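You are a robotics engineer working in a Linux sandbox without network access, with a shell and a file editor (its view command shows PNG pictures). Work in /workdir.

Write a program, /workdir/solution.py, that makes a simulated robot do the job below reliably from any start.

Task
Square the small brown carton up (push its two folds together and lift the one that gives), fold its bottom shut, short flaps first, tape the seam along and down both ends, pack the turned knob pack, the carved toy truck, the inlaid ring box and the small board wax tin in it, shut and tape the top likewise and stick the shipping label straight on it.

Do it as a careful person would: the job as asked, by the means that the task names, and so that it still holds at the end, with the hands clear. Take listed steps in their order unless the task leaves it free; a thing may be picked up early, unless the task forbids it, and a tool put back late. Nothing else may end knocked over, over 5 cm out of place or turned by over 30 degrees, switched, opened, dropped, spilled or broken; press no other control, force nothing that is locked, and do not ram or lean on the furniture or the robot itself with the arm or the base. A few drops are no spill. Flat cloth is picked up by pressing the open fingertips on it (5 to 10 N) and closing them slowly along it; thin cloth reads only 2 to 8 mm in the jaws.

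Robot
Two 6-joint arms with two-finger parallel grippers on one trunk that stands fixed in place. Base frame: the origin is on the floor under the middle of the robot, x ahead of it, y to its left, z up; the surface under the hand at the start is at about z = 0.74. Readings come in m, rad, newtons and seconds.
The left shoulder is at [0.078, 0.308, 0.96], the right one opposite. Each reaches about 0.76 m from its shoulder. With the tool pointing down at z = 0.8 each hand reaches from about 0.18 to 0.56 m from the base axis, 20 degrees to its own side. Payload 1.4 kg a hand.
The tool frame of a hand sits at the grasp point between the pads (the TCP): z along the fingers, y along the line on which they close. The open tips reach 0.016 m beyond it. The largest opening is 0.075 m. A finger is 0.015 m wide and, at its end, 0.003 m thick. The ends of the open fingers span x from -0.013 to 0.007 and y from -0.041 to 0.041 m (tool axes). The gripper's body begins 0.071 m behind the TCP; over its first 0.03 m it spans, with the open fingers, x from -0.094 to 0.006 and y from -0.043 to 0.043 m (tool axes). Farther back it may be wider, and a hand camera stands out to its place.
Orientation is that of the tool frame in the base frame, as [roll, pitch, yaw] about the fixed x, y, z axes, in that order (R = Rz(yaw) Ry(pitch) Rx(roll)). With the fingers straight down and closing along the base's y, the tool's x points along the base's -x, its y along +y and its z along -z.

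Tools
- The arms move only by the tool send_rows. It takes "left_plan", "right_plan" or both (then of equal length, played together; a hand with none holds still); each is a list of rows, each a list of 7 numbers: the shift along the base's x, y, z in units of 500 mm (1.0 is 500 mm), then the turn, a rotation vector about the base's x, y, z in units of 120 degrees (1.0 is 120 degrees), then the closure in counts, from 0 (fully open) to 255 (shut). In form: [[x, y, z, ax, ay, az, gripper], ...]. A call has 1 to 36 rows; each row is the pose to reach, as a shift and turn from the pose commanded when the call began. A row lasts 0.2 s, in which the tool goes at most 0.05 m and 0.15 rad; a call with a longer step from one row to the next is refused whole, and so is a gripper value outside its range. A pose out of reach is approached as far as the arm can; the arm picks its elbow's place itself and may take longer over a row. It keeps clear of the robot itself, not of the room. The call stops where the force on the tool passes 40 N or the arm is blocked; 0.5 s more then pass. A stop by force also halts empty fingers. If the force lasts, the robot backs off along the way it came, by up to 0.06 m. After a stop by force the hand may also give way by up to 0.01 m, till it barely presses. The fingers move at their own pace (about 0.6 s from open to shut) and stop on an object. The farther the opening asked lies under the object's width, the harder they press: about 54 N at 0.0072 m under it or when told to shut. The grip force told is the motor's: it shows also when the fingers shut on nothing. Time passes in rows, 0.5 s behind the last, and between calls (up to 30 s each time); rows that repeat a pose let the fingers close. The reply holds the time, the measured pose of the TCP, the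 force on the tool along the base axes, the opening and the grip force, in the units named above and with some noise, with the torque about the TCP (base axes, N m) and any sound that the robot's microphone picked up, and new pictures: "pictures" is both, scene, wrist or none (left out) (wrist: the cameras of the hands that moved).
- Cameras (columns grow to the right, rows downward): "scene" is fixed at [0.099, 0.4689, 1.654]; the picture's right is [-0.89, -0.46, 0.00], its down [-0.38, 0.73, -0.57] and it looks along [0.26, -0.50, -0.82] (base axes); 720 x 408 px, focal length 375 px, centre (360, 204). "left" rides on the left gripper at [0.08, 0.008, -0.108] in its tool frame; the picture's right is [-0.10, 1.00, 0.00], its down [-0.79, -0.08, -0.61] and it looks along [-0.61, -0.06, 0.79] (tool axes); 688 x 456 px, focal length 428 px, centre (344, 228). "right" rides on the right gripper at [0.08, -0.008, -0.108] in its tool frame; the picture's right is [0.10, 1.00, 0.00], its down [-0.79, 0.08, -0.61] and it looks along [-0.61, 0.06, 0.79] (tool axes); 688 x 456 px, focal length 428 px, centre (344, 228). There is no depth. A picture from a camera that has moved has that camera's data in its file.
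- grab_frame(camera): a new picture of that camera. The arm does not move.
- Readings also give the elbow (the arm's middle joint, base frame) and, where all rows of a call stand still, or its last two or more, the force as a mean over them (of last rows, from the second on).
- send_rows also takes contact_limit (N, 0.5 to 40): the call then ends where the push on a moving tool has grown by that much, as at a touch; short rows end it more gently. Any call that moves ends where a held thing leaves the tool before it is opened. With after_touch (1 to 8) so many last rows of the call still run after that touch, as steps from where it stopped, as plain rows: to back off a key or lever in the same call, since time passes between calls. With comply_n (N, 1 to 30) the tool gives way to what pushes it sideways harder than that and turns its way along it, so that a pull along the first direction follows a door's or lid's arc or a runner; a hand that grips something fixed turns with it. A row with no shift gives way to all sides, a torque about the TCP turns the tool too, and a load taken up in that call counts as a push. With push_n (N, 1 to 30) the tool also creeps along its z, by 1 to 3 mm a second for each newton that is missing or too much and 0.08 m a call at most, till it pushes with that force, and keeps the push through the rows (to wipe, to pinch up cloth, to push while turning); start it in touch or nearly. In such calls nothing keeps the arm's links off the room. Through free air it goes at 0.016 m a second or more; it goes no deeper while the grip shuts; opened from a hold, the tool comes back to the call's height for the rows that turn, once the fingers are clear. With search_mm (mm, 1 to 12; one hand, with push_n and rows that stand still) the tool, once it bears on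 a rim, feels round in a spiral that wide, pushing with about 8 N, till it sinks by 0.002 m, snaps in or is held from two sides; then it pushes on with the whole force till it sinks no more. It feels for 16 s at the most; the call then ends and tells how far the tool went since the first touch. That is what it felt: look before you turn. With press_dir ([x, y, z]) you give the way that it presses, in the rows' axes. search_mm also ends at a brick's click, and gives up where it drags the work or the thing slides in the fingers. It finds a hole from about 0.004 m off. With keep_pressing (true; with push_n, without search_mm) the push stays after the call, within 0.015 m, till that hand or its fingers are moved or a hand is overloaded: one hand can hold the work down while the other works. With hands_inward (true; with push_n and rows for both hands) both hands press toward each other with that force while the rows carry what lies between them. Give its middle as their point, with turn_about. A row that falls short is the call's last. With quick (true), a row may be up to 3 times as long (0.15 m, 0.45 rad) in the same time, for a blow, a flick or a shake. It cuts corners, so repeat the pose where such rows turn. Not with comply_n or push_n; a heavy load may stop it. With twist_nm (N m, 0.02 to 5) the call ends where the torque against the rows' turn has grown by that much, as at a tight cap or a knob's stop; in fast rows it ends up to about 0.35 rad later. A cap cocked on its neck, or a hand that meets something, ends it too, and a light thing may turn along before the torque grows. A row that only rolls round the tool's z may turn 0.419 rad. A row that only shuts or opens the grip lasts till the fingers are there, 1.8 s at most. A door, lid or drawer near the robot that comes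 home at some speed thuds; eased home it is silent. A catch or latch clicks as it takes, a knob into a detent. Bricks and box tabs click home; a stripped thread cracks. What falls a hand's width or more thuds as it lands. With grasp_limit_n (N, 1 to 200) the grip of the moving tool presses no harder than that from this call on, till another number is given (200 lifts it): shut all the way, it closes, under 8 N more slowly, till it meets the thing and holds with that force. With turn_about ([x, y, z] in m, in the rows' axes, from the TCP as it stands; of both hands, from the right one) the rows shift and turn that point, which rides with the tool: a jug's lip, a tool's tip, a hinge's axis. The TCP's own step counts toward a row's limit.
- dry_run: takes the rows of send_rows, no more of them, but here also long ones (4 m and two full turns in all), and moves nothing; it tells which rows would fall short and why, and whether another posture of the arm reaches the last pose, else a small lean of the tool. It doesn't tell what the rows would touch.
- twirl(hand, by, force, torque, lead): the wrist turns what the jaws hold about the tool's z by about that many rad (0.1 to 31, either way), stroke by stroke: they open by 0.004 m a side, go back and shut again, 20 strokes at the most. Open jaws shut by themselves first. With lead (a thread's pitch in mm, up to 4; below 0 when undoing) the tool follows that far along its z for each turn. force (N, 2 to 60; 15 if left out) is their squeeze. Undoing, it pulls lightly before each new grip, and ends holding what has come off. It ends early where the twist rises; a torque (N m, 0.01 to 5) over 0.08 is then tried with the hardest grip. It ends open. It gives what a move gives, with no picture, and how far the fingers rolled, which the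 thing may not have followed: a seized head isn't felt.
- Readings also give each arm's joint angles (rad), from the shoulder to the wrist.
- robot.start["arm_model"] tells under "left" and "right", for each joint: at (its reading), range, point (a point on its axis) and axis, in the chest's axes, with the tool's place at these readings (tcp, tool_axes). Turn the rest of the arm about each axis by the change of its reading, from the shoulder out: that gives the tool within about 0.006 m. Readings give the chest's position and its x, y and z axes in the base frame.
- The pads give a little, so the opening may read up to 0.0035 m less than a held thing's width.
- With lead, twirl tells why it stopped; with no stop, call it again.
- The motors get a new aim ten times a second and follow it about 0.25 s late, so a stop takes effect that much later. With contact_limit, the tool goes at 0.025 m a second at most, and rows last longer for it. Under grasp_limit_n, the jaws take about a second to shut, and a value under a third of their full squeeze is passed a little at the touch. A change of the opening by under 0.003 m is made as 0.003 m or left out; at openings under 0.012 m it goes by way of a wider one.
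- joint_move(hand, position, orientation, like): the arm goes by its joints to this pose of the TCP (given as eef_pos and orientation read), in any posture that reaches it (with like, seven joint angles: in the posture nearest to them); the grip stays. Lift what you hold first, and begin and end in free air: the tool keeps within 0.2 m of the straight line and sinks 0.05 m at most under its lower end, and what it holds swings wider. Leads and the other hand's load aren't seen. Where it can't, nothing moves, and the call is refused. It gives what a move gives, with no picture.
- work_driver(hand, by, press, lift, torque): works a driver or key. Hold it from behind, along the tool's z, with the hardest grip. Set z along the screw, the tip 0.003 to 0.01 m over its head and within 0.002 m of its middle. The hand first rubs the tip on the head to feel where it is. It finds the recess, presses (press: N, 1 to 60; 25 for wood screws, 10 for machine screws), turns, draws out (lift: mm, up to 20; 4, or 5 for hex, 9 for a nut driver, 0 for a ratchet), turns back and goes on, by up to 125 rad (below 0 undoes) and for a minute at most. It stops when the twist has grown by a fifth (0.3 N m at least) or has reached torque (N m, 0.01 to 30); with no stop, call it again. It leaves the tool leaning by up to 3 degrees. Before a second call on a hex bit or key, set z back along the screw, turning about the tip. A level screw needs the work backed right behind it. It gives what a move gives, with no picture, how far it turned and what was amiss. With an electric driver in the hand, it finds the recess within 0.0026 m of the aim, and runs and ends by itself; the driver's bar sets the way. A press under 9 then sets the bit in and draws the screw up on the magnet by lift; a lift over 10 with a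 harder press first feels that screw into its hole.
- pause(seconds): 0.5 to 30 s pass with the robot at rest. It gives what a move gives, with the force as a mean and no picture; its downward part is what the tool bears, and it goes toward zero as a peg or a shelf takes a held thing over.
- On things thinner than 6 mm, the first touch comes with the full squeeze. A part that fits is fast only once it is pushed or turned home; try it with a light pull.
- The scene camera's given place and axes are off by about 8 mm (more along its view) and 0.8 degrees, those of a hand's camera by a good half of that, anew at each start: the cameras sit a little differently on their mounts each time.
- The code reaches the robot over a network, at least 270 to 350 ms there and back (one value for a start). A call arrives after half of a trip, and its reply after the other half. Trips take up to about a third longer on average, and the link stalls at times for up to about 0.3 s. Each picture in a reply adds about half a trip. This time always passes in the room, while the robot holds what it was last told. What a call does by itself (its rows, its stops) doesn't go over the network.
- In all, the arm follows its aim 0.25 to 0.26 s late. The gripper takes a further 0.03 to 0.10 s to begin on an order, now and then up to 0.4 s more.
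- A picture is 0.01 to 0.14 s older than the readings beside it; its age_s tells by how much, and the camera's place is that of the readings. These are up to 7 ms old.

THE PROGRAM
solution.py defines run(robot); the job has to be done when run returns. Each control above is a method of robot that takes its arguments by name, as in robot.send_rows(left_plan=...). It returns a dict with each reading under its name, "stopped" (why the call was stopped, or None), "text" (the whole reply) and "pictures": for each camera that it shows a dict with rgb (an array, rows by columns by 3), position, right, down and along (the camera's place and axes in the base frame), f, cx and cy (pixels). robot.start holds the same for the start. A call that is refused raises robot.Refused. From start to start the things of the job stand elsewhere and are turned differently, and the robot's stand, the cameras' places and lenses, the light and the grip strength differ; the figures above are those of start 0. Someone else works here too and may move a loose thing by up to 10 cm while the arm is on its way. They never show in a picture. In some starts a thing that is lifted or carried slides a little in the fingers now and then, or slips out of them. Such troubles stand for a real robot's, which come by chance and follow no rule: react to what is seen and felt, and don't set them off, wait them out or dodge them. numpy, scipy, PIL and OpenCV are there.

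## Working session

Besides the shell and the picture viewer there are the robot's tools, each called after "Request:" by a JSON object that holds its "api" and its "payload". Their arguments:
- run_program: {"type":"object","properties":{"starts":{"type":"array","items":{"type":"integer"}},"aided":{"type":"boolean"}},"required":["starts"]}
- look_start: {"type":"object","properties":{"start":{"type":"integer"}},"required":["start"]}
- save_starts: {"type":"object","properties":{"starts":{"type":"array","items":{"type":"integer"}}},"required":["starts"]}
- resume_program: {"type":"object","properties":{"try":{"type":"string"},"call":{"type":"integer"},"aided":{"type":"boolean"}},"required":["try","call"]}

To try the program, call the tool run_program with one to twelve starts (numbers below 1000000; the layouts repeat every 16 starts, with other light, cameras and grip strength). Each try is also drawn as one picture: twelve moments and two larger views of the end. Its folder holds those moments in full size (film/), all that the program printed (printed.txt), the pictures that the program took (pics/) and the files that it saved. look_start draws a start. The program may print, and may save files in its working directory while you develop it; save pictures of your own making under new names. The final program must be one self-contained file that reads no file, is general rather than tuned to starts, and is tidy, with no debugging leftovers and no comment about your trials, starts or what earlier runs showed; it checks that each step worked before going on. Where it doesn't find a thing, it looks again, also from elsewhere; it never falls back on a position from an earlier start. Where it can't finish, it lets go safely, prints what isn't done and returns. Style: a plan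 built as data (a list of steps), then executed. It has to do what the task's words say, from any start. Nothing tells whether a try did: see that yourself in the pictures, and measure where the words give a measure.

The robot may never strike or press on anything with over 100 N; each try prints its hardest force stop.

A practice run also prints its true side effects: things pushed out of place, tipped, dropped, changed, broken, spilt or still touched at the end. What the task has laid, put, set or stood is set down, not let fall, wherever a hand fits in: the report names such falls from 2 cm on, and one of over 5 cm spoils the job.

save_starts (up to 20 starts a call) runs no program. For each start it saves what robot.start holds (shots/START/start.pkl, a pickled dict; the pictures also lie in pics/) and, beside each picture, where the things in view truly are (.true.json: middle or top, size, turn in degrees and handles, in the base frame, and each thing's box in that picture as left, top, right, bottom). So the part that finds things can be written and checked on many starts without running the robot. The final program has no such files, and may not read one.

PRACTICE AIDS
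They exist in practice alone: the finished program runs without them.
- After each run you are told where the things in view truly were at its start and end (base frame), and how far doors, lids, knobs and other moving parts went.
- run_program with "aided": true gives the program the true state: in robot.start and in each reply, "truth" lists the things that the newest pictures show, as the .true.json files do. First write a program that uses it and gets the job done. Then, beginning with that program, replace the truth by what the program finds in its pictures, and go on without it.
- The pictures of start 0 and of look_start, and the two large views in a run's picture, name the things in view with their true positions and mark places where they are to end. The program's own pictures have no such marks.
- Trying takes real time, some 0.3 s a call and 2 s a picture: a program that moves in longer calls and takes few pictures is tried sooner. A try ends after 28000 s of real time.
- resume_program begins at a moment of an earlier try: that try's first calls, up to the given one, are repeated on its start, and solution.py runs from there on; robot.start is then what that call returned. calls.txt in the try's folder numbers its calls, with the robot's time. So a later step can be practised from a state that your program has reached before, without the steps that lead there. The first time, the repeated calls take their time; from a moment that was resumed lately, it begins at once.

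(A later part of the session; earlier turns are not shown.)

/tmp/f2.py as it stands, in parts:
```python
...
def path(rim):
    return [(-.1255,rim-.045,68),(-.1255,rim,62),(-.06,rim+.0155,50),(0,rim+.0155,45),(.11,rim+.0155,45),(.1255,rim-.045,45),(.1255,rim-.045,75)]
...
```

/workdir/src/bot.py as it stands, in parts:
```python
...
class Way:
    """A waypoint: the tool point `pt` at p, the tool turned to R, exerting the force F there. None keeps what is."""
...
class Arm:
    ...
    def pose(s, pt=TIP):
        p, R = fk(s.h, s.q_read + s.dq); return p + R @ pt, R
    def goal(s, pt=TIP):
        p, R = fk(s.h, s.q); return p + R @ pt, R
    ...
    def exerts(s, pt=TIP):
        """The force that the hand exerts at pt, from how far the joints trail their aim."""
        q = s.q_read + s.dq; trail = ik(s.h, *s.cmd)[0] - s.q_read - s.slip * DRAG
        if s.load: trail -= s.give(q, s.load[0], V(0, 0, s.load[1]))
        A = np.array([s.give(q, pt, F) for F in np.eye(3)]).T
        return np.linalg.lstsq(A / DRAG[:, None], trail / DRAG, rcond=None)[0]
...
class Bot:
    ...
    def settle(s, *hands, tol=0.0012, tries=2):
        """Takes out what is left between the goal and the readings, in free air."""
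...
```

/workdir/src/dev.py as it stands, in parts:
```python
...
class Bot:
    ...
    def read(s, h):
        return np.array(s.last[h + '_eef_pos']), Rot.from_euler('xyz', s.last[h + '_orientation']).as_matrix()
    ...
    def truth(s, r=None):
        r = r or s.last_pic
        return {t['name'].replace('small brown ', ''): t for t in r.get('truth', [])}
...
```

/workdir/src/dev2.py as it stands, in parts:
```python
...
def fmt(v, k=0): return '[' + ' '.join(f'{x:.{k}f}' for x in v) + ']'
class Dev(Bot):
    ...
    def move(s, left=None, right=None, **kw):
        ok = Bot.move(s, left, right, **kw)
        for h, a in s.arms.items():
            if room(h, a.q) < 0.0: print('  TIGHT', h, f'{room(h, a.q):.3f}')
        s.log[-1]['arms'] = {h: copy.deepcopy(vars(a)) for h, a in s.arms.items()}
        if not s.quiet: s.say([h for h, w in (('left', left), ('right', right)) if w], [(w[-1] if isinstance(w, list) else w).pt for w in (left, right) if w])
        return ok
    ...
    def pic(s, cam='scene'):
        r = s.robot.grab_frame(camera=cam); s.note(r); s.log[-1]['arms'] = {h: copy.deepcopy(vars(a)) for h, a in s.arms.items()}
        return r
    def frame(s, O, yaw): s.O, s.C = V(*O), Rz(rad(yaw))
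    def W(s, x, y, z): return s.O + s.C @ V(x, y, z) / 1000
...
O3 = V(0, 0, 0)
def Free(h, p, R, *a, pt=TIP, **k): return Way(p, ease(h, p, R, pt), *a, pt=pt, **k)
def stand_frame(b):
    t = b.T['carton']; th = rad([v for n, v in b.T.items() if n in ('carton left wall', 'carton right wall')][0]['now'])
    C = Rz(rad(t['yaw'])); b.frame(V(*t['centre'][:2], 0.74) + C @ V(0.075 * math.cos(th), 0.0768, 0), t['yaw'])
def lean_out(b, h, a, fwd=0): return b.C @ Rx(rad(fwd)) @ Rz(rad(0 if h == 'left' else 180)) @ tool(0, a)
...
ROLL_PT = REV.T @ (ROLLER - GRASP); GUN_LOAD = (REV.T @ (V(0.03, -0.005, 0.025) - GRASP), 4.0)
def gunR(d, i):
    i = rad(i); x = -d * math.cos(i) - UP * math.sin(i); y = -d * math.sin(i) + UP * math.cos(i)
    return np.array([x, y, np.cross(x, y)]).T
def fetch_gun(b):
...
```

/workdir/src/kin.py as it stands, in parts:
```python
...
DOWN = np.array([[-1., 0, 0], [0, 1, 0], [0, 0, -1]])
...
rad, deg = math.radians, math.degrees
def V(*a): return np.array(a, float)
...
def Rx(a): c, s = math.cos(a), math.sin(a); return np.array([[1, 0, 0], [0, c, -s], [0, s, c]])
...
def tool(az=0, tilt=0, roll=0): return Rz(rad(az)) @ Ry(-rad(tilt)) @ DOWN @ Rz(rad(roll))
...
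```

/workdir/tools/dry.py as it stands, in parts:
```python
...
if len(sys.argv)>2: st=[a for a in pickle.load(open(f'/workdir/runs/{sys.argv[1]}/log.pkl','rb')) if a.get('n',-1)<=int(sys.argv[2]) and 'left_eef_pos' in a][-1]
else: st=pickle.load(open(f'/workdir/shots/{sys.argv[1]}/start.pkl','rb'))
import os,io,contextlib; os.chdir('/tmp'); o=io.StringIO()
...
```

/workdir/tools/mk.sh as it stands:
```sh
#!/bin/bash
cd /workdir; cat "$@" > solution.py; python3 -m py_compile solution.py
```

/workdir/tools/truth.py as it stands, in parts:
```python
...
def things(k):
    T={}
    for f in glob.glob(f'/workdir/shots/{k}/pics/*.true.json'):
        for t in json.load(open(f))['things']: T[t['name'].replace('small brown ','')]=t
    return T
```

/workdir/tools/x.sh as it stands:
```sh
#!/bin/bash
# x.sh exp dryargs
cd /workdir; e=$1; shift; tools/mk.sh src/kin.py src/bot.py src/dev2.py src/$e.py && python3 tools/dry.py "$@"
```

Request:
{"api": "resume_program", "payload": {"try": "048_start9", "call": 219, "aided": true}}

```text
start 9: the program ran to its end; ended at 491 s after 16 calls; force stops 0; side effects: none; picture: runs/049_start9/film.png
truly, at the start (base frame, m): small brown carton middle [0.464, -0.133, 0.742], turned -95.0 degrees; turned knob pack middle [0.32, 0.332, 0.758], turned -18.0 degrees; small brown carton inside top [0.419, -0.129, 0.818], turned -95.0 degrees; carved toy truck middle [0.323, 0.158, 0.759], turned -51.0 degrees; inlaid ring box middle [0.426, 0.146, 0.759], turned -104.0 degrees; small board wax tin middle [0.573, 0.263, 0.755], turned -50.0 degrees; shipping label middle [0.575, 0.106, 0.815], turned -115.0 degrees; small brown carton left bottom flap middle [0.382, -0.091, 0.748], turned to 0.0 degrees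 (shut 90.0, open 0.0); small brown carton front bottom flap middle [0.375, -0.125, 0.742], turned to 0.0 degrees (shut 90.0, open 0.0); small brown carton left wall middle [0.467, -0.098, 0.748], turned to 2.0 degrees (shut 90.0, open 0.0); small brown carton back bottom flap middle [0.362, -0.274, 0.751], turned to 0.0 degrees (shut 90.0, open 0.0); small brown carton left top flap middle [0.552, -0.106, 0.748], turned to 0.0 degrees (shut 90.0, open 0.0); small brown carton back wall middle [0.45, -0.283, 0.751], turned to 178.0 degrees (shut 90.0, open 0.0); small brown carton front top flap middle [0.552, -0.141, 0.742], turned to 0.0 degrees (shut 90.0, open 0.0); label feeder middle [0.599, 0.095, 0.777], turned -115.0 degrees; small brown carton back top flap middle [0.538, -0.291, 0.751], turned to 0.0 degrees (shut 90.0, open 0.0)
truly, at the end (base frame, m): small brown carton middle [0.429, -0.122, 0.895], turned -90.0 degrees; turned knob pack middle [0.32, 0.332, 0.758], turned -18.0 degrees; small brown carton inside top [0.474, -0.122, 0.819], turned -90.0 degrees; carved toy truck middle [0.323, 0.158, 0.759], turned -51.0 degrees; inlaid ring box middle [0.426, 0.146, 0.759], turned -104.0 degrees; small board wax tin middle [0.573, 0.263, 0.755], turned -50.0 degrees; shipping label middle [0.575, 0.106, 0.815], turned -115.0 degrees; small brown carton left wall middle [0.429, -0.011, 0.818], turned to 89.8 degrees (shut 90.0, open 0.0); small brown carton right wall middle [0.429, -0.234, 0.818], turned to 89.8 degrees (shut 90.0, open 0.0); small brown carton front top flap middle [0.34, -0.122, 0.895], turned to -0.0 degrees (shut 90.0, open 0.0); small brown carton right top flap middle [0.344, -0.235, 0.819], turned to -0.7 degrees (shut 90.0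, open 0.0); small brown carton left top flap middle [0.344, -0.011, 0.818], turned to 1.1 degrees (shut 90.0, open 0.0); small brown carton left bottom flap middle [0.476, -0.049, 0.819], turned to 89.7 degrees (shut 90.0, open 0.0); small brown carton right bottom flap middle [0.476, -0.196, 0.819], turned to 89.7 degrees (shut 90.0, open 0.0); small brown carton front bottom flap middle [0.48, -0.122, 0.857], turned to 89.8 degrees (shut 90.0, open 0.0); small brown carton back bottom flap middle [0.48, -0.123, 0.78], turned to 89.6 degrees (shut 90.0, open 0.0)
truly, parts that move: small brown carton left bottom flap turns from 90 (shut) to 0 (open) degrees: 0 at the start, 0 to 89.7 on the way, 89.7 at the end; small brown carton front bottom flap turns from 90 (shut) to 0 (open) degrees: 0 at the start, 0 to 90 on the way, 89.8 at the end; small brown carton left wall turns from 90 (shut) to 0 (open) degrees: 2 at the start, 2 to 89.8 on the way, 89.8 at the end; small brown carton back bottom flap turns from 90 (shut) to 0 (open) degrees: 0 at the start, 0 to 89.8 on the way, 89.6 at the end; small brown carton left top flap turns from 90 (shut) to 0 (open) degrees: 0 at the start, 0 to 1.8 on the way, 1.1 at the end; small brown carton back wall turns from 90 (shut) to 0 (open) degrees: 178 at the start, 90.2 to 178 on the way, 90.2 at the end; small brown carton front top flap turns from 90 (shut) to 0 (open) degrees: 0 at the start, 0 to 1.1 on the way, -0 at the end; small brown carton back top flap turns from 90 (shut) to 0 (open) degrees: 0 at the start, 0 to 0 on the way, 0 at the end
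#220 l [-179 -48 189] F[-2 -1 2] r [180 -47 191] F[1 -1 1] ft=0 lt=1 c[367 -122 866] -91 t90
#221 l [-178 -47 120] F[-4 -4 4] r [180 -48 121] F[2 -2 2] ft=0 lt=1 c[367 -122 866] -91 t90
#222 l [-124 -48 118] F[-4 -4 4] r [125 -48 121] F[1 -1 1] lt=1 c[370 -126 866] -91 t90
#223 l [-114 -42 121] F[-0 -3 3] r [115 -47 122] F[-3 -0 -1] lt=1 c[375 -125 866] -92 t90
#224 l [-112 -42 122] F[4 -4 4] r [114 -47 122] F[-7 -0 -1] lt=1 c[375 -125 866] -92 t90
#226 l [-115 -45 146] F[5 -3 5] r [111 -47 151] F[-5 -2 2] lt=1 c[375 -123 899] -91 t103
#227 l [-117 -44 170] F[6 -1 3] r [109 -44 175] F[-5 -1 2] lt=1 c[380 -121 931] -91 t117
#228 l [-117 -43 179] F[6 -1 3] r [109 -40 185] F[-6 -1 2] lt=1 c[387 -122 944] -91 t129
#229 l [-117 -39 173] F[6 -0 3] r [109 -37 180] F[-6 -1 1] lt=1 c[396 -122 942] -91 t140
#230 l [-118 -33 160] F[8 -0 1] r [107 -28 165] F[-6 -2 -0] lt=1 c[408 -120 932] -90 t144
#231 l [-117 -34 123] F[7 0 1] r [109 -34 125] F[-6 0 1] lt=1 c[429 -121 896] -90 t180
#233 l [-119 -34 122] F[1 0 1] r [111 -32 124] F[-0 -0 1] lt=1 rt=-1 c[429 -122 895] -90 t180
#234 l [-127 -36 123] F[-2 0 1] r [124 -32 132] F[0 -0 0] lt=1 rt=-1 c[429 -122 895] -90 t180
#235 l [-162 -37 218] F[-2 -1 1] r [157 -31 219] F[1 -1 1] lt=1 rt=-1 c[429 -122 895] -90 t180
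```

```bash
cd /workdir; for e in e3 e4 e5 e6 e7 e9; do echo "## $e"; cat src/$e.py | cut -c1-260; done; for r in 013 014 015 016 017 018 019 020 021 022; do echo "## $r $(wc -l < runs/${r}_start9/printed.txt)"; done
```

```text
## e3
def make(robot): return Bot(robot, 9)
TIP = V(-0.003, 0, 0.016)
def main(b):
    C = Rz(rad(-95.2)); O = V(0.464, -0.133, 0.74)
    W = lambda x, y, z: O + C @ V(x, y, z)
    def hand(tilt, fwd): return C @ Ry(rad(tilt)) @ Rx(rad(fwd)) @ Rz(rad(90)) @ DOWN
    def tip(h, x, z, tilt, F=(0, 0)):
        R = hand(tilt, 12 if h == 'left' else 0); return (*lean(h, W(x, 0, z) - R @ TIP, R, (TIP, C @ V(F[0], 0, F[1]))), 255)
    def both(l, r, **k):
        b.go({'left': [tip('left', *l)], 'right': [tip('right', *r)]}, say=False, **k); say()
    def say():
        o = f'#{b.n}'
        for h in HANDS:
            p, R = b.pose(h); o += f" {h[0]} {np.round(C.T @ (p + R @ TIP - O) * 1000)} F {np.round(C.T @ b.last[h + '_wrist_force'])}"
        print(o)
    both((-0.13, 0.10, -10), (0.275, 0.12, 5))
    both((-0.125, 0.01, -10), (0.275, 0.01, 5), step=0.02)
    both((-0.125, 0.0, -10, (0, -3)), (0.275, 0.0, 5, (0, -2)), step=0.01, hold=1)
    both((-0.113, 0.0, -10, (4, -3)), (0.263, 0.0, 5, (-4, -2)), step=0.01, hold=1)
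    both((-0.113, 0.0, -10, (10, -3)), (0.263, 0.0, 5, (-10, 0)), step=0.01, hold=2)
    b.pic()
    for a0, a1 in [(2, 10), (10, 25), (25, 50)]:
        way = []
        for a in np.linspace(a0, a1, 6)[1:]:
            r = rad(a); f = 10 if a < 15 else 6 if a < 30 else 3
            way.append(tip('right', 0.113 + 0.148 * math.cos(r), 0.148 * math.sin(r) - 0.004, min(5 + a, 40), (-f, 2)))
        b.go({'right': way}, step=0.01, hold=1, say=False); say()
        b.pic()
## e4
def make(robot): return Bot(robot, 9)
ROLLER = V(-0.231, -0.034, -0.004)
def gun(x, z, incl):
    R = Rx(rad(85)) @ DOWN @ Rz(rad(incl))
    p = V(x, 0, z) - R @ ROLLER
    p[1] = -0.3 + (R @ TCP_OFF)[1]
    return p, R
def main(b):
    b.mv('left', V(0.25, 0.42, 0.98), DOWN, say=False)
    g = V(0.396, -0.530, 0.765)
    b.mv('right', g + V(0, 0, 0.1), DOWN, 90, hold=1)
    b.mv('right', g, step=0.02, hold=1); b.settle('right', g, DOWN, 1)
    b.mv('right', g=255, hold=4)
    b.mv('right', g + V(0, 0, 0.15), step=0.015, hold=3, pictures='wrist')
    b.pic()
    p, R = gun(0.56, 0.86, 25)
    b.jmv('right', p, R, 30, step=0.02, turn=0.07, hold=3, pictures='wrist')
    b.pic()
    b.mv('right', *gun(0.56, 0.80, 25), step=0.01, hold=2)
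    b.mv('right', *gun(0.56, 0.77, 25), step=0.005, hold=2)
    b.mv('right', *gun(0.56, 0.75, 25), step=0.005, hold=2, pictures='wrist')
    b.pic()
    b.mv('right', *gun(0.50, 0.75, 25), step=0.008, hold=2)
    b.mv('right', *gun(0.44, 0.75, 25), step=0.008, hold=2, pictures='wrist')
    b.pic()
    b.mv('right', *gun(0.43, 0.83, 25), step=0.008, hold=2, pictures='wrist')
    b.pic()
    for a in (50, 75, 100):
        b.go({'right': [gun(0.43, 0.83, k) for k in np.linspace(a - 25, a, 6)[1:]]}, hold=2)
        b.pic()
## e5
def make(robot): return Bot(robot, 9, ('/workdir/runs/007_start9/log.pkl', 10))
ROLLER = V(-0.231, -0.034, -0.004)
def gun(x, z, incl, F=0, Fx=0):
    R = Rx(rad(86)) @ DOWN @ Rz(rad(incl))
    p = V(x + 0.02, 0, z) - R @ ROLLER
    p[1] = -0.3 + (R @ TCP_OFF)[1]
    q = ik('right', p, R)[0]
    w = sum(np.r_[f, np.cross(R @ a, f)] for a, f in [(V(-0.1, 0.015, 0), V(0, 0, 4)), (ROLLER, V(Fx, 0, -F))])
    q = q + jac('right', q).T @ w / STIFF; q[4] = max(q[4], 0.06); q[0] += 0.052 / (x - 0.06) + 0.005; x0 = x
    return fk('right', q)
def main(b):
    def go(*a, **k):
        b.jmv('right', *gun(*a), 8, hold=2, **k); p, R = b.pose('right'); print('   roller', np.round((p + R @ ROLLER) * 1000))
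    go(0.515, 0.80, 30); go(0.515, 0.763, 30, 8); go(0.47, 0.763, 30, 8); go(0.42, 0.763, 30, 8); go(0.39, 0.763, 30, 8)
    go(0.39, 0.763, 30, 0); go(0.39, 0.85, 30, 0); b.pic()
    b.jmv('right', V(0.3, -0.4, 0.95), tool(-20, 0), 16); b.pic()
## e6
def make(robot): return Bot(robot, 9, ('/workdir/runs/010_start9/log.pkl', 9))
TIP = V(-0.003, 0, 0.016)
def main(b):
    C = Rz(rad(-95.2)); O = V(0.464, -0.133, 0.74)
    W = lambda x, y, z: O + C @ V(x, y, z)
    def hand(tilt, fwd): return C @ Ry(rad(tilt)) @ Rx(rad(fwd)) @ Rz(rad(90)) @ DOWN
    def tip(h, x, z, tilt, F=(0, 0)):
        R = hand(tilt, 12 if h == 'left' else 0); return (*lean(h, W(x, 0, z) - R @ TIP, R, (TIP, C @ V(F[0], 0, F[1]))), 255)
    def both(l, r, **k):
        b.go({'left': [tip('left', *l)], 'right': [tip('right', *r)]}, say=False, **k); say()
    def say():
        o = f'#{b.n}'
        for h in HANDS:
            p, R = b.pose(h); o += f" {h[0]} {np.round(C.T @ (p + R @ TIP - O) * 1000)} F {np.round(C.T @ b.last[h + '_wrist_force'])}"
        T = b.truth(b.last)
        print(o, [(n[7:], t['now']) for n, t in T.items() if 'wall' in n and 'now' in t], T.get('carton', {}).get('tilt'))
    for f in (2, -2, 12, 18, 24, 30, 35):
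        both((-0.110, 0.0, -10, (max(f, 4), -3 - f * 0.15)), (0.256, 0.06, 30, (-f, -f * 0.15)), step=0.01, hold=1)
        if f in (-2, 35): b.pic()
## e7
def run(robot):
    rng = np.random.default_rng(1); out = []
    rd = lambda r, h: (np.array(r[h + '_eef_pos']), Rot.from_euler('xyz', r[h + '_orientation']).as_matrix())
    cmd = {h: rd(robot.start, h) for h in HANDS}
    qc = {h: ik(h, *cmd[h])[0] for h in HANDS}
    for k in range(48):
        args = {}; new = {}
        for h in HANDS:
            while True:
                if k % 4 == 0:
                    p = V(rng.uniform(0.28, 0.5), SIDE[h] * rng.uniform(0.2, 0.42), rng.uniform(0.88, 1.0))
                    q, m = ik(h, p, tool(rng.uniform(-20, 20), rng.uniform(0, 40), rng.uniform(-30, 30)))
                    if m > 0.15: break
                else:
                    q = qc[h] + rng.uniform(-1, 1, 6) * 0.06; break
            new[h] = q
        n = max(2, *[math.ceil(abs(new[h] - qc[h]).max() / 0.06) for h in HANDS])
        for h in HANDS:
            P = [fk(h, qc[h] + (new[h] - qc[h]) * j / n) for j in range(1, n + 1)]
            args[h + '_plan'] = [[*map(float, (p - cmd[h][0]) / 0.5), *map(float, logR(R @ cmd[h][1].T) / rad(120)), 0] for p, R in P]
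            cmd[h] = P[-1]
        r = robot.send_rows(**args)
        r2 = robot.pause(seconds=0.5) if k % 6 == 0 else None
        qc = new
        out.append((dict(qc), {a: r[a] for a in r if a != 'pictures'}, r2 and {a: r2[a] for a in r2 if a != 'pictures'}))
        if r['stopped'] or 'reach' in r['text']: print(k, r['text'][-200:]); break
    pickle.dump(out, open('id.pkl', 'wb'))
## e9
def run(robot):
    rng = np.random.default_rng(1); out = []
    rd = lambda r, h: (np.array(r[h + '_eef_pos']), Rot.from_euler('xyz', r[h + '_orientation']).as_matrix())
    cmd = {h: rd(robot.start, h) for h in HANDS}
    row = lambda h, p, R: [*map(float, (p - cmd[h][0]) / 0.5), *map(float, logR(R @ cmd[h][1].T) / rad(120)), 255]
    goal = {'left': (V(0.35, 0.3, 1.0), tool(0, 45)), 'right': (V(0.2, -0.65, 1.05), tool(-70, 45))}
    r = robot.send_rows(**{h + '_plan': [row(h, cmd[h][0] + (goal[h][0] - cmd[h][0]) * k, rotv(logR(goal[h][1] @ cmd[h][1].T) * k) @ cmd[h][1]) for k in np.arange(1, 21) / 20] for h in HANDS})
    cmd = goal; h = 'left'; q0 = ik(h, *goal[h])[0]
    t0 = time.time()
    for k in range(260):
        while True:
            p = V(rng.uniform(0.12, 0.42), rng.uniform(-0.3, 0.4), rng.uniform(0.75, 1.08))
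            R = tool(rng.uniform(-100, 40), rng.uniform(0, 100), rng.uniform(-120, 120))
            q, m = ik(h, p, R)
            if m < 0.05: continue
            P = fk(h, q, True)[2]; cam = p + R @ V(0.08, 0, -0.108)
            if min(P[3][0], P[4][0], cam[0], p[0]) < 0.26 and min(P[3][2], P[4][2], cam[2]) > 0.77: break
        qm = q0.copy(); qm[0] = q[0]; qm[4:] = q[4:]
        way = [fk(h, q0 + (qm - q0) * j / 6) for j in range(1, 7)] + [fk(h, qm + (q - qm) * j / 30) for j in range(1, 31)]
        try: r = robot.dry_run(left_plan=[row(h, *w) for w in way])
        except robot.Refused as e: print(e); continue
        out.append((way, {a: b for a, b in r.items() if a != 'pictures'}))
        if k < 4: print({a: b for a, b in r.items() if a != 'pictures'}.keys(), r['text'][:330])
    pickle.dump(out, open('id.pkl', 'wb'))
## 013 9
## 014 11
## 015 12
## 016 10
## 017 11
## 018 11
## 019 4
## 020 7
## 021 9
## 022 10
```

```bash
cd /workdir; for r in 010 013 014 015 016 017 018 019 020 021 022; do echo "## $r"; cut -c1-130 runs/${r}_start9/printed.txt; done
```

```text
## 010
#1 l [-133.    3.  106.] F [-4. -6. -1.] r [276.  -1. 122.] F [-2. -5. -0.]
#2 l [-126.    5.   20.] F [-1.  0.  0.] r [277.   2.  17.] F [-1. -1.  1.]
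#3 l [-129.   -2.    2.] F [-1. -1.  4.] r [276.   0.   4.] F [-1. -2.  2.]
#4 l [-107.   -4.    2.] F [-8. -7.  4.] r [267.   1.   4.] F [6. 3. 4.]
#5 l [-104.   -3.    4.] F [-11.  -2.   3.] r [265.   0.   4.] F [12.  1.  3.]
#6 pic lW=2 bW=178 lt=0 lb=0 bb=0 ft=0 fb=0 bt=0 |carton [0.463, -0.139, 0.742] -95.0 0 |inside [0.419, -0.135, 0.818] -95.0  |gun
#7 l [-104.   -3.    4.] F [-11.  -1.   3.] r [263.   0.  20.] F [11. -1. -1.]
#8 pic lW=2 bW=178 lt=0 lb=0 bb=0 ft=0 fb=0 bt=0 |carton [0.463, -0.139, 0.746] -95.0 2 |inside [0.419, -0.132, 0.823] -95.0  |gun
#9 l [-104.   -3.    4.] F [-11.  -2.   3.] r [258.   4.  64.] F [ 7. -3.  1.]
#10 pic lW=2 lt=0 lb=0 bW=178 ft=0 fb=0 bb=0 bt=0 |carton [0.464, -0.138, 0.759] -95.0 9 |inside [0.421, -0.123, 0.835] -95.0  |gu
#11 l [-105.   -3.    4.] F [-12.  -0.   3.] r [246.   9. 107.] F [14.  2.  2.]
#12 pic lW=2 lt=0 lb=0 bW=178 ft=0 fb=0 bb=0 bt=0 |carton [0.466, -0.136, 0.772] -94.0 16 |inside [0.423, -0.112, 0.846] -94.0  |g
## 013
#1 l [-59 -7 94] F[1 2 1] r [172 -151 90] F[-1 0 2] lW=2 c[464 -133 742] -95 t0
#2 l [-59 -10 27] F[-2 -2 1] r [172 -148 21] F[-1 -0 1] lW=2 c[464 -133 742] -95 t0
#3 l [-59 -11 24] F[-3 -4 -1] r [169 -144 18] F[0 -1 -0] lW=2 c[464 -133 742] -95 t0
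#4 l [-60 -9 26] F[-2 -3 1] r [170 -144 20] F[-0 2 -2] lW=2 c[464 -133 742] -95 t0
#5 l [-62 -14 11] F[1 1 13] r [170 -139 3] F[-1 -2 1] lW=2 c[464 -133 742] -95 t0
#6 r [171 -127 6] F[1 -5 3] bb=0 lW=2 c[468 -133 742] -93 t0
#7 r [169 -103 27] F[-1 -0 -1] lW=2 c[470 -133 742] -92 t0
#8 r [170 -100 54] F[0 -0 -1] lW=2 c[470 -133 742] -92 t0
#10 r [170 -158 58] F[0 2 -1] lW=2 c[470 -133 742] -92 t0
## 014
#1 l [20 -140 92] F[-6 -2 0] r [280 -100 88] F[-2 -3 1] lW=2 c[464 -133 742] -95 t0
#2 l [22 -141 18] F[-0 -0 1] r [280 -102 16] F[-1 0 1] lW=2 c[464 -133 742] -95 t0
#3 l [20 -143 7] F[-3 -3 6] r [281 -101 3] F[-0 -1 7] lW=2 c[464 -133 742] -95 t0
#4 l [20 -142 12] F[-3 -2 -1] r [280 -103 5] F[-1 -1 -1] lW=2 c[464 -133 742] -95 t0
#5 l [20 -140 11] F[2 1 -1] lW=2 c[464 -133 742] -95 t0
#6 l [18 -140 14] F[-1 0 -1] lW=2 c[464 -133 742] -95 t0
#7 l [19 -120 19] F[-3 -2 1] lW=2 c[464 -133 742] -95 t0
#9 l [20 -123 15] F[0 -1 12] lb=0 lW=2 c[464 -133 742] -95 t0
#10 r [258 -103 4] F[6 1 1] lb=0 lW=2 c[464 -133 742] -95 t0
#11 r [244 -105 29] F[1 -1 -1] bb=-1 ft=0 lb=0 lW=2 c[465 -131 742] -95 t0
#12 r [237 -103 55] F[-0 0 -2] bb=-1 ft=0 lb=0 lW=2 c[465 -131 742] -95 t0
## 015
#4 l [23 -128 7] F[-6 -4 1] r [280 -103 5] F[-1 -0 -1] lW=2 c[470 -136 742] -96 t0
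#5 l [24 -130 9] F[6 3 -3] lW=2 c[470 -136 742] -96 t0
#6 l [22 -130 9] F[2 1 -0] lW=2 c[470 -136 742] -96 t0
#7 l [22 -128 12] F[-1 0 -1] lW=2 c[470 -136 742] -96 t0
#8 l [25 -129 13] F[-1 -1 0] lW=2 c[470 -136 742] -96 t0
#9 l [26 -123 17] F[-2 -3 0] lW=2 c[471 -136 742] -96 t0
#10 l [24 -120 13] F[-4 -2 1] lW=2 c[473 -136 742] -97 t0
#12 l [24 -123 9] F[-2 -2 8] lW=2 c[473 -136 742] -97 t0
#13 r [255 -103 6] F[4 2 0] lW=2 c[474 -134 742] -97 t0
#14 r [253 -102 12] F[4 0 -2] lW=4 c[475 -132 742] -97 t0
#15 r [252 -101 27] F[3 0 -3] fb=-1 lW=9 c[475 -132 742] -96 t0
#16 r [247 -101 50] F[2 -0 -3] bb=-1 fb=-1 lW=18 c[475 -132 742] -96 t0
## 016
#17 r [275 -100 40] F[-1 -3 1] bb=-1 lW=2 c[475 -132 742] -96 t0
#18 r [261 -30 8] F[3 3 0] bb=-1 lW=2 c[475 -132 742] -96 t0
#19 r [223 -20 90] F[5 1 -1] bb=-1 lW=36 c[478 -122 742] -94 t0
#20 r [257 -33 10] F[-1 -0 2] bb=-1 lW=8 c[478 -122 742] -94 t0
#21 r [171 -22 124] F[18 2 1] bb=14 fb=4 lb=-1 lt=2 lW=38 c[485 -85 758] -89 t8
#22 r [200 -26 109] F[-1 -1 0] bb=1 fb=1 ft=0 lb=-1 lW=9 c[486 -82 742] -93 t0
#23 r [58 -30 135] F[-0 -1 1] bb=1 fb=1 ft=0 lb=-1 lW=9 c[486 -82 742] -93 t0
#24 r [163 -30 127] F[-1 -3 0] bb=1 fb=1 ft=0 lb=-1 lW=9 c[486 -82 742] -93 t0
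#25 r [18 -33 114] F[5 -1 2] bb=1 fb=1 ft=0 lb=-1 lW=9 c[486 -82 742] -93 t0
#26 r [113 -29 133] F[-1 1 -1] bb=1 fb=1 ft=0 lb=-1 lW=9 c[486 -82 742] -93 t0
## 017
#21 l [46 -112 16] F[1 0 -0] bb=-1 lW=8 rb=1 c[486 -124 742] -94 t0
  NOTE chest axes: [[1.0, 0.0, 0.0002], [0.0, 1.0, -0.0001], [-0.0002, 0.0001, 1.0]]
#22 l [48 -114 9] F[-2 -4 11] bb=-1 lW=8 rb=1 c[486 -124 742] -94 t0
#23 r [187 -32 118] F[4 -1 0] bb=-1 lW=57 rb=1 c[487 -118 742] -92 t0
#24 r [252 -29 37] F[-0 0 0] bb=-1 lW=19 rb=1 c[488 -118 742] -92 t0
#25 r [107 -34 134] F[2 3 -0] bb=-1 lW=91 rb=1 c[488 -118 742] -92 t0
#27 r [209 -28 100] F[-0 -2 0] bb=-1 lW=48 rb=1 rW=48 c[488 -118 742] -92 t0
#28 r [65 -33 129] F[2 1 1] bb=-1 lW=110 rb=1 rW=110 c[488 -118 742] -92 t0
#29 r [176 -30 121] F[-2 -3 -0] bb=-1 lW=63 rb=1 rW=63 c[488 -118 742] -92 t0
#30 r [24 -37 111] F[3 -1 3] bb=-1 bt=-6 fb=2 lt=12 lW=130 rb=0 rW=130 c[489 -120 744] -93 t2
#31 r [126 -30 132] F[0 -2 -1] bb=-1 bt=-1 lt=1 lW=85 rW=85 c[489 -120 742] -93 t0
## 018
#32 r [191 -30 150] F[-1 -4 0] bb=-1 bt=-1 lW=72 c[489 -120 742] -93 t0
  NOTE None ["left hand out of reach, approached as far as the arm can: row 1 (row 1: the arm would meet the robot's body; short b
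#33 l [47 -123 9] F[-3 -3 11] bb=-1 bt=-1 lW=72 c[489 -120 742] -93 t0
  NOTE None ["left hand out of reach, approached as far as the arm can: row 1 (row 1: the arm would meet the robot's body; short b
#34 l [47 -123 9] F[-3 -2 10] bb=-1 bt=-1 lW=72 c[489 -120 742] -93 t0
#36 r [191 -59 147] F[-0 3 1] bb=-1 bt=-1 lW=72 rW=72 c[489 -121 742] -93 t0
#37 r [18 -36 108] F[2 -1 2] bb=-1 bt=-7 fb=3 lt=12 lW=134 rW=134 c[490 -124 744] -95 t3
#38 r [157 -29 129] F[-1 -3 -1] bb=-1 bt=-1 lb=0 lW=81 rW=81 c[490 -124 742] -95 t0
#39 r [16 -35 108] F[9 -1 10] bb=-1 bt=-6 fb=3 lb=1 lt=10 lW=135 rb=-0 rW=135 c[491 -127 745] -96 t3
#40 r [154 -30 131] F[-1 -3 -1] bb=-1 bt=-1 lb=1 lW=87 rb=-0 rW=87 c[491 -127 742] -96 t0
#41 r [154 -29 131] F[-1 -2 0] bb=-1 bt=-1 lb=1 lW=87 rb=-0 rW=87 c[491 -127 742] -96 t0
## 019
dict_keys(['stopped', 'text', 'left hand would fall short']) left hand would fall short: row 34, 35, 36 (row 34: the arm would mee
dict_keys(['stopped', 'text', 'left hand would fall short']) left hand would fall short: row 28, 29, 30, 31, 32, 33, 34, 35, 36 (r
dict_keys(['stopped', 'text', 'every row is in reach']) every row is in reach
dict_keys(['stopped', 'text', 'every row is in reach']) every row is in reach
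## 020
#42 l [22 -143 9] F[4 3 -1] r [202 -40 198] F[-0 -0 -0] bb=-1 bt=-1 rb=-0 rW=87 c[491 -127 742] -96 t0
#43 l [-6 -179 138] F[1 -0 -1] bb=-1 bt=-1 rb=-0 rW=87 c[491 -127 742] -96 t0
#44 l [-179 -23 147] F[1 -3 2] r [151 0 197] F[0 2 -0] bb=2 bt=-1 rb=-0 rW=87 c[501 -125 742] -102 t0
#46 l [-162 -30 98] F[-11 -22 12] r [134 -0 134] F[0 0 1] bb=2 lb=1 lt=1 lW=87 rb=-0 rW=87 c[501 -125 742] -102 t0
  NOTE None ['left hand out of reach, approached as far as the arm can: row 1 (row 1: joint 4 at its end (1 is at the shoulder); s
#47 l [-163 -30 98] F[-8 -22 12] r [130 -3 109] F[0 -2 2] bb=2 lb=1 lt=1 lW=87 rb=-0 rW=87 c[501 -125 742] -102 t0
TROUBLE the left arm cannot reach [0.48  0.033 0.837] [ 0.22  1.11  2.05 -1.56  0.67  1.78]
## 021
#44 l [2 -170 222] F[-1 -1 -3] bb=-1 bt=-1 lb=1 lW=87 rb=-0 rW=87 c[491 -127 742] -96 t0
#45 l [-148 -0 209] F[-1 -5 1] r [150 0 197] F[1 3 -0] bb=-1 bt=-1 lb=1 lt=1 lW=87 rb=-0 rW=87 c[491 -127 742] -96 t0
#47 l [-120 -2 145] F[0 -0 3] r [134 -1 134] F[1 0 1] bb=-1 bt=-1 lb=1 lt=1 lW=87 rb=-0 rW=87 c[491 -127 742] -96 t0
#48 l [-114 9 145] F[-4 -6 12] r [131 1 85] F[-0 -1 2] bb=-1 bt=-1 lb=1 lt=1 lW=84 rb=-0 rW=84 c[492 -127 742] -96 t0
#49 l [-114 9 141] F[-4 -12 21] r [131 2 85] F[2 -0 2] bb=-1 bt=-1 lb=1 lt=1 lW=84 rb=-0 rW=84 c[493 -128 742] -97 t0
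#50 l [-115 8 132] F[-4 -14 29] gap 72.5 r [131 0 84] F[1 2 -2] bb=-1 bt=-1 lb=1 lt=1 lW=84 rb=-0 rW=84 c[493 -128 742] -97 t0
#51 l [-107 9 140] F[-15 -14 25] r [128 4 84] F[9 0 -0] bb=-1 bt=-1 lb=1 lt=1 lW=86 rb=-0 rW=86 c[496 -134 742] -96 t0
#53 l [-182 -131 166] F[-1 1 -4] r [33 -101 173] F[1 2 -1] bb=-1 bt=-1 lb=1 lt=1 lW=63 rb=-0 rW=63 c[380 -37 786] -85 t24
#54 l [-175 -125 184] F[0 -2 0] r [27 -100 176] F[1 -3 0] bb=-1 bt=-1 lb=1 lt=1 lW=78 rb=-0 rW=78 c[366 2 742] -89 t0
## 022
#44 l [2 -170 222] F[-1 -1 -3] bb=-1 bt=-1 lb=1 lW=87 rb=-0 rW=87 c[491 -127 742] -96 t0
#45 l [-147 -2 207] F[-0 -7 0] r [150 0 198] F[1 2 0] bb=-1 bt=-1 lb=1 lt=1 lW=87 rb=-0 rW=87 c[491 -127 742] -96 t0
#46 l [-123 -3 103] F[0 -1 2] r [135 -1 94] F[1 -1 2] bb=-1 bt=-1 lb=1 lt=1 lW=87 rb=-0 rW=87 c[491 -127 742] -96 t0
#47 l [-125 -0 101] F[-2 -2 6] r [135 -0 95] F[0 1 1] bb=-1 bt=-1 lb=1 lt=1 lW=87 rb=-0 rW=87 c[491 -127 742] -96 t0
#48 l [-125 -0 101] F[-2 -2 8] bb=-1 bt=-1 lb=1 lt=1 lW=87 rb=-0 rW=87 c[491 -127 742] -96 t0
#49 l [-117 2 101] F[-10 -5 5] r [120 1 94] F[7 2 -2] bb=-1 bt=-1 lb=1 lt=1 lW=85 rb=-0 rW=85 c[493 -122 742] -95 t0
#50 l [-157 -154 127] F[0 2 -2] r [55 -132 116] F[3 2 -1] bb=-1 lb=2 lt=2 lW=58 rb=-0 rW=58 c[457 -54 778] -99 t19
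#52 l [-157 -153 105] F[-1 0 1] r [54 -133 93] F[1 -1 0] bb=-1 bt=-1 lb=2 lt=2 lW=58 rb=-0 rW=58 c[457 -54 775] -99 t18
#53 l [-180 -156 99] F[0 2 -1] r [77 -124 98] F[-1 -0 0] bb=-1 bt=-1 lb=2 lt=2 lW=83 rb=-0 rW=83 c[458 -61 742] -98 t0
TROUBLE the left arm cannot reach [0.36  0.07  0.822] [ 0.23  0.88  2.69 -1.64  0.83  1.71]
```

```bash
cd /workdir; cat > src/e25.py <<'E'
def make(robot): return Dev(robot, 9)
def main(b):
    b.quiet = True; b.move(left=Way(V(0.3, 0.3, 0.98), DOWN, joints=True))
    s = 1
    for g, tilt, roll, f in ((0, 0, 0, 6), (255, 0, 0, 6), (0, 15, 0, 6), (255, 15, 0, 6), (0, 30, 0, 6), (0, -12, 0, 6), (150, 0, 8, 6), (0, 0, 0, 12)):
        t = b.T.get('carton') or b.T['carton left wall']; b.frame((*b.T['carton']['centre'][:2], 0.74), b.T['carton']['yaw']); c0 = V(*b.T['carton']['centre']); y0 = b.T['carton']['yaw']
        R = Rx(rad(roll)) @ tool(0, tilt); p = b.W(100, -20, 0)
        b.move(right=Way(p + V(0, 0, 0.03), R, g, joints=True), hold=1)
        b.move(right=Way(p + V(0, 0, 0.008), F=(0, 0, -f)), step=0.01, hold=1); p0 = b.right.pose()[0]; c0 = V(*b.T['carton']['centre'])
        b.move(right=Way(p + V(0, -0.025 * s, 0.008), F=(0, -s * f * 0.4, -f)), step=0.01, hold=1); s = -s
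        print(g, tilt, roll, f, 'hand', fmt((b.right.pose()[0] - p0) * 1000), 'z', f'{p0[2]*1000-740:.0f}', 'F', fmt(b.right.exerts()), 'carton', fmt((V(*b.T['carton']['centre']) - c0) * 1000), b.T['carton']['yaw'] - y0)
        b.move(right=Way(b.right.pose()[0] + V(0, 0, 0.025)))
E
tools/x.sh e25 9 2>&1 | tail -3
```

```text
    t = b.T.get('carton') or b.T['carton left wall']; b.frame((*b.T['carton']['centre'][:2], 0.74), b.T['carton']['yaw']); c0 = V(*b.T['carton']['centre']); y0 = b.T['carton']['yaw']
                             ~~~^^^^^^^^^^^^^^^^^^^^
KeyError: 'carton left wall'
```

```bash
cd /workdir; python3 - <<'E'
s=open('tools/dry.py').read()
s=s.replace("else: st=pickle.load(open(f'/workdir/shots/{sys.argv[1]}/start.pkl','rb'))","else:\n    st=pickle.load(open(f'/workdir/shots/{sys.argv[1]}/start.pkl','rb')); sys.path.insert(0,'/workdir/tools'); import truth; st['truth']=list(truth.things(sys.argv[1]).values())")
open('tools/dry.py','w').write(s)
E
tools/x.sh e25 9 2>&1 | tail -3
```

```text
dry ok
```

Request:
{"api": "run_program", "payload": {"starts": [9], "aided": true}}

```text
start 9: the program ran to its end; ended at 53 s after 33 calls; force stops 0; side effects: none; picture: runs/050_start9/film.png
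truly, at the start (base frame, m): small brown carton middle [0.464, -0.133, 0.742], turned -95.0 degrees; turned knob pack middle [0.32, 0.332, 0.758], turned -18.0 degrees; small brown carton inside top [0.419, -0.129, 0.818], turned -95.0 degrees; carved toy truck middle [0.323, 0.158, 0.759], turned -51.0 degrees; inlaid ring box middle [0.426, 0.146, 0.759], turned -104.0 degrees; small board wax tin middle [0.573, 0.263, 0.755], turned -50.0 degrees; shipping label middle [0.575, 0.106, 0.815], turned -115.0 degrees; small brown carton left bottom flap middle [0.382, -0.091, 0.748], turned to 0.0 degrees (shut 90.0, open 0.0); small brown carton front bottom flap middle [0.375, -0.125, 0.742], turned to 0.0 degrees (shut 90.0, open 0.0); small brown carton left wall middle [0.467, -0.098, 0.748], turned to 2.0 degrees (shut 90.0, open 0.0); small brown carton back bottom flap middle [0.362, -0.274, 0.751], turned to 0.0 degrees (shut 90.0, open 0.0); small brown carton left top flap middle [0.552, -0.106, 0.748], turned to 0.0 degrees (shut 90.0, open 0.0); small brown carton back wall middle [0.45, -0.283, 0.751], turned to 178.0 degrees (shut 90.0, open 0.0); small brown carton front top flap middle [0.552, -0.141, 0.742], turned to 0.0 degrees (shut 90.0, open 0.0); label feeder middle [0.599, 0.095, 0.777], turned -115.0 degrees; small brown carton back top flap middle [0.538, -0.291, 0.751], turned to 0.0 degrees (shut 90.0, open 0.0)
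truly, at the end (base frame, m): small brown carton middle [0.476, -0.091, 0.742], turned -100.0 degrees; turned knob pack middle [0.32, 0.332, 0.758], turned -18.0 degrees; small brown carton inside top [0.432, -0.083, 0.818], turned -100.0 degrees; carved toy truck middle [0.323, 0.158, 0.759], turned -51.0 degrees; inlaid ring box middle [0.426, 0.146, 0.759], turned -104.0 degrees; small board wax tin middle [0.573, 0.263, 0.755], turned -50.0 degrees; shipping label middle [0.575, 0.106, 0.815], turned -115.0 degrees; small brown carton back wall middle [0.45, -0.238, 0.751], turned to 178.0 degrees (shut 90.0, open 0.0); small brown carton back bottom flap middle [0.362, -0.223, 0.751], turned to 0.0 degrees (shut 90.0, open 0.0); small brown carton back top flap middle [0.537, -0.254, 0.751], turned to 0.0 degrees (shut 90.0, open 0.0); small brown carton front bottom flap middle [0.388, -0.075, 0.742], turned to 0.1 degrees (shut 90.0, open 0.0); small brown carton left wall middle [0.482, -0.056, 0.748], turned to 2.0 degrees (shut 90.0, open 0.0); small brown carton left bottom flap middle [0.398, -0.041, 0.748], turned to 0.0 degrees (shut 90.0, open 0.0); small brown carton front top flap middle [0.563, -0.106, 0.742], turned to 0.0 degrees (shut 90.0, open 0.0); small brown carton left top flap middle [0.565, -0.071, 0.748], turned to 0.0 degrees (shut 90.0, open 0.0); red tape gun middle [0.476, -0.512, 0.769], turned 0.0 degrees
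truly, parts that move: small brown carton left bottom flap turns from 90 (shut) to 0 (open) degrees: 0 at the start, 0 to 0 on the way, 0 at the end; small brown carton front bottom flap turns from 90 (shut) to 0 (open) degrees: 0 at the start, 0 to 0.1 on the way, 0.1 at the end; small brown carton left wall turns from 90 (shut) to 0 (open) degrees: 2 at the start, 2 to 2 on the way, 2 at the end; small brown carton back bottom flap turns from 90 (shut) to 0 (open) degrees: 0 at the start, 0 to 0 on the way, 0 at the end; small brown carton left top flap turns from 90 (shut) to 0 (open) degrees: 0 at the start, 0 to 0 on the way, 0 at the end; small brown carton back wall turns from 90 (shut) to 0 (open) degrees: 178 at the start, 178 to 178 on the way, 178 at the end; small brown carton front top flap turns from 90 (shut) to 0 (open) degrees: 0 at the start, 0 to 0 on the way, 0 at the end; small brown carton back top flap turns from 90 (shut) to 0 (open) degrees: 0 at the start, 0 to 0 on the way, 0 at the end
0 0 0 6 hand [2 -14 1] z 14 F [1 -4 -9] carton [1 -9 4] 0.0
255 0 0 6 hand [-1 19 0] z 14 F [1 3 -9] carton [4 15 0] -2.0
0 15 0 6 hand [3 -12 1] z 15 F [2 -4 -11] carton [1 -5 4] 0.0
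255 15 0 6 hand [2 20 0] z 15 F [2 4 -12] carton [7 15 0] -3.0
0 30 0 6 hand [8 -13 1] z 16 F [4 -3 -13] carton [4 -6 3] 1.0
0 -12 0 6 hand [-4 25 1] z 16 F [0 2 -9] carton [-3 20 0] -1.0
150 0 8 6 hand [2 -11 1] z 16 F [1 -4 -9] carton [0 -8 0] 1.0
0 0 0 12 hand [-0 31 0] z 14 F [1 5 -15] carton [0 28 0] 0.0
```

```bash
cd /workdir; cat > src/e26.py <<'E'
def make(robot): return Dev(robot, 9, ('034_start9', 118))
def main(b):
    W, F = b.W, b.F; stand_frame(b); H = 176.5; b.mute = ('carton left bottom flap', 'carton right bottom flap', 'carton left wall')
    def at(h, phi, back=0, f=0, grip=None, **k):
        s, a, x, r = (-1, 75, -100, 45) if h == 'left' else (1, 58, 100, 54)
        R = lean_out(b, h, a, s * phi); p = W(x, s * (76.8 - r * math.sin(rad(phi))), H + r * math.cos(rad(phi)))
        return Way(p - R[:, 2] * back / 1000, R, grip, F=(0, 0, -f), pt=O3, **k)
    def far(phi, f, r=60, **k):
        a = rad(phi)
        return Free('right', W(45, 76.8 - r * math.sin(a) + 4 * math.cos(a), H + r * math.cos(a) + 3 * math.sin(a)), lean_out(b, 'right', 40, 25), 255, F=F(0, -f * math.cos(a), -f * math.sin(a)), **k)
    b.move(left=at('left', 50), right=Way(b.right.goal()[0] + V(0, 0, 0.04), grip=255))
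    O0, y0 = b.O.copy(), b.T['carton']['yaw']; ways = []
    for k in (0.25, 0.5, 0.75, 1):
        b.frame(O0 + (V(0.38, -0.17, 0.74) - O0) * k, y0 + (-55 - y0) * k); ways.append(at('left', 50))
    b.move(left=ways, step=0.012, turn=0.06, hold=1); stand_frame(b)
    b.move(left=at('left', 70, f=1))
    b.move(right=[far(20, 0, 100, joints=True), far(25, 0)], hold=1)
    for a, f in ((45, 2), (60, 3), (75, 5), (90, 6)):
        b.move(right=far(a, f), step=0.012, hold=1)
    b.move(left=at('left', 50), step=0.012, turn=0.08)
    b.move(left=at('left', 50, grip=200), hold=2)
    b.move(left=at('left', 50, 50))
    Rl = lean_out(b, 'left', 65)
    b.move(left=[Way(W(-140, -10, 255), Rl, 100, joints=True), Way(W(-85, -8, 245))], hold=1); b.settle('left')
    for y, z, f in ((-8, 215, 2), (-2, 195, 5), (0, 181, 8)):
        b.move(left=Way(W(-85, y, z), F=(0, 0, -f)), step=0.01, hold=2)
    b.move(right=Way(W(70, 10, 260)), hold=1)
    b.move(left=Way(W(-10, 0, 181), F=(0, 0, -9)), step=0.015, hold=1); b.pic()
    fetch_gun(b); stand_frame(b); d = -b.C[:, 0]
    b.move(right=Way(W(190, 0, 170), gunR(d, 80) @ REV, pt=ROLL_PT, joints=True), turn=0.08, hold=2)
E
tools/x.sh e26 034_start9 118 2>&1 | tail -3
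```

```text
dry ok
```

Request:
{"api": "resume_program", "payload": {"try": "034_start9", "call": 118, "aided": true}}

```text
start 9: the program ran to its end; ended at 273 s after 3 calls; force stops 0; side effects: gp carton front bottom is still touched; picture: runs/051_start9/film.png
truly, at the start (base frame, m): small brown carton middle [0.464, -0.133, 0.742], turned -95.0 degrees; turned knob pack middle [0.32, 0.332, 0.758], turned -18.0 degrees; small brown carton inside top [0.419, -0.129, 0.818], turned -95.0 degrees; carved toy truck middle [0.323, 0.158, 0.759], turned -51.0 degrees; inlaid ring box middle [0.426, 0.146, 0.759], turned -104.0 degrees; small board wax tin middle [0.573, 0.263, 0.755], turned -50.0 degrees; shipping label middle [0.575, 0.106, 0.815], turned -115.0 degrees; small brown carton left bottom flap middle [0.382, -0.091, 0.748], turned to 0.0 degrees (shut 90.0, open 0.0); small brown carton front bottom flap middle [0.375, -0.125, 0.742], turned to 0.0 degrees (shut 90.0, open 0.0); small brown carton left wall middle [0.467, -0.098, 0.748], turned to 2.0 degrees (shut 90.0, open 0.0); small brown carton back bottom flap middle [0.362, -0.274, 0.751], turned to 0.0 degrees (shut 90.0, open 0.0); small brown carton left top flap middle [0.552, -0.106, 0.748], turned to 0.0 degrees (shut 90.0, open 0.0); small brown carton back wall middle [0.45, -0.283, 0.751], turned to 178.0 degrees (shut 90.0, open 0.0); small brown carton front top flap middle [0.552, -0.141, 0.742], turned to 0.0 degrees (shut 90.0, open 0.0); label feeder middle [0.599, 0.095, 0.777], turned -115.0 degrees; small brown carton back top flap middle [0.538, -0.291, 0.751], turned to 0.0 degrees (shut 90.0, open 0.0)
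truly, at the end (base frame, m): small brown carton middle [0.314, -0.228, 0.867], turned -58.0 degrees; turned knob pack middle [0.32, 0.332, 0.758], turned -18.0 degrees; small brown carton inside top [0.379, -0.187, 0.912], turned -58.0 degrees; carved toy truck middle [0.323, 0.158, 0.759], turned -51.0 degrees; inlaid ring box middle [0.426, 0.146, 0.759], turned -104.0 degrees; small board wax tin middle [0.573, 0.263, 0.755], turned -50.0 degrees; shipping label middle [0.575, 0.106, 0.815], turned -115.0 degrees; small brown carton left bottom flap middle [0.34, -0.125, 0.914], turned to 89.8 degrees (shut 90.0, open 0.0); small brown carton left wall middle [0.319, -0.093, 0.868], turned to 89.6 degrees (shut 90.0, open 0.0); small brown carton front bottom flap middle [0.344, -0.209, 0.932], turned to 68.5 degrees (shut 90.0, open 0.0); small brown carton right bottom flap middle [0.419, -0.249, 0.915], turned to 88.2 degrees (shut 90.0, open 0.0); small brown carton back bottom flap middle [0.425, -0.159, 0.948], turned to 37.5 degrees (shut 90.0, open 0.0); small brown carton back wall middle [0.444, -0.146, 0.867], turned to 90.4 degrees (shut 90.0, open 0.0); red tape gun middle [0.476, -0.512, 0.769], turned 0.0 degrees; label feeder middle [0.599, 0.095, 0.777], turned -115.0 degrees
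truly, parts that move: small brown carton left bottom flap turns from 90 (shut) to 0 (open) degrees: 0 at the start, 0 to 90.1 on the way, 89.8 at the end; small brown carton front bottom flap turns from 90 (shut) to 0 (open) degrees: 0 at the start, 0 to 80.1 on the way, 68.5 at the end; small brown carton left wall turns from 90 (shut) to 0 (open) degrees: 2 at the start, 2 to 90.2 on the way, 89.6 at the end; small brown carton back bottom flap turns from 90 (shut) to 0 (open) degrees: 0 at the start, 0 to 37.7 on the way, 37.5 at the end; small brown carton left top flap turns from 90 (shut) to 0 (open) degrees: 0 at the start, 0 to 0 on the way, 0 at the end; small brown carton back wall turns from 90 (shut) to 0 (open) degrees: 178 at the start, 89.8 to 178 on the way, 90.4 at the end; small brown carton front top flap turns from 90 (shut) to 0 (open) degrees: 0 at the start, 0 to 0 on the way, 0 at the end; small brown carton back top flap turns from 90 (shut) to 0 (open) degrees: 0 at the start, 0 to 0 on the way, 0 at the end
#119 l [-97 -47 209] F[-3 -0 0] gap 2.6 r [133 25 274] F[-0 -0 0] bb=38 fb=50 rW=90 c[290 -107 870] -95 t91
#120 l [-100 -51 214] F[-8 3 4] gap 2.6 bb=38 fb=48 rW=89 c[311 -222 870] -57 t91
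#121 l [-99 -38 199] F[-7 2 2] gap 2.6 bb=38 fb=68 rW=90 c[314 -228 868] -58 t90
TROUBLE the right arm cannot reach [ 0.439 -0.193  1.011] [-0.01  0.28  1.45  1.4   0.77 -2.37]
```

```bash
cd /workdir; python3 - <<'E'
s=open('src/e26.py').read()
s=s.replace("('034_start9', 118)","('051_start9', 121)").replace("lean_out(b, 'right', 40, 25)","tool(50, 28)")
a=s.index("    b.move(left=at('left', 50), right"); e=s.index("    b.move(right=[far(20")
s=s[:a]+s[e:]
open('src/e27.py','w').write(s)
E
tools/x.sh e27 051_start9 121 2>&1 | tail -3
```

```text
dry ok
```

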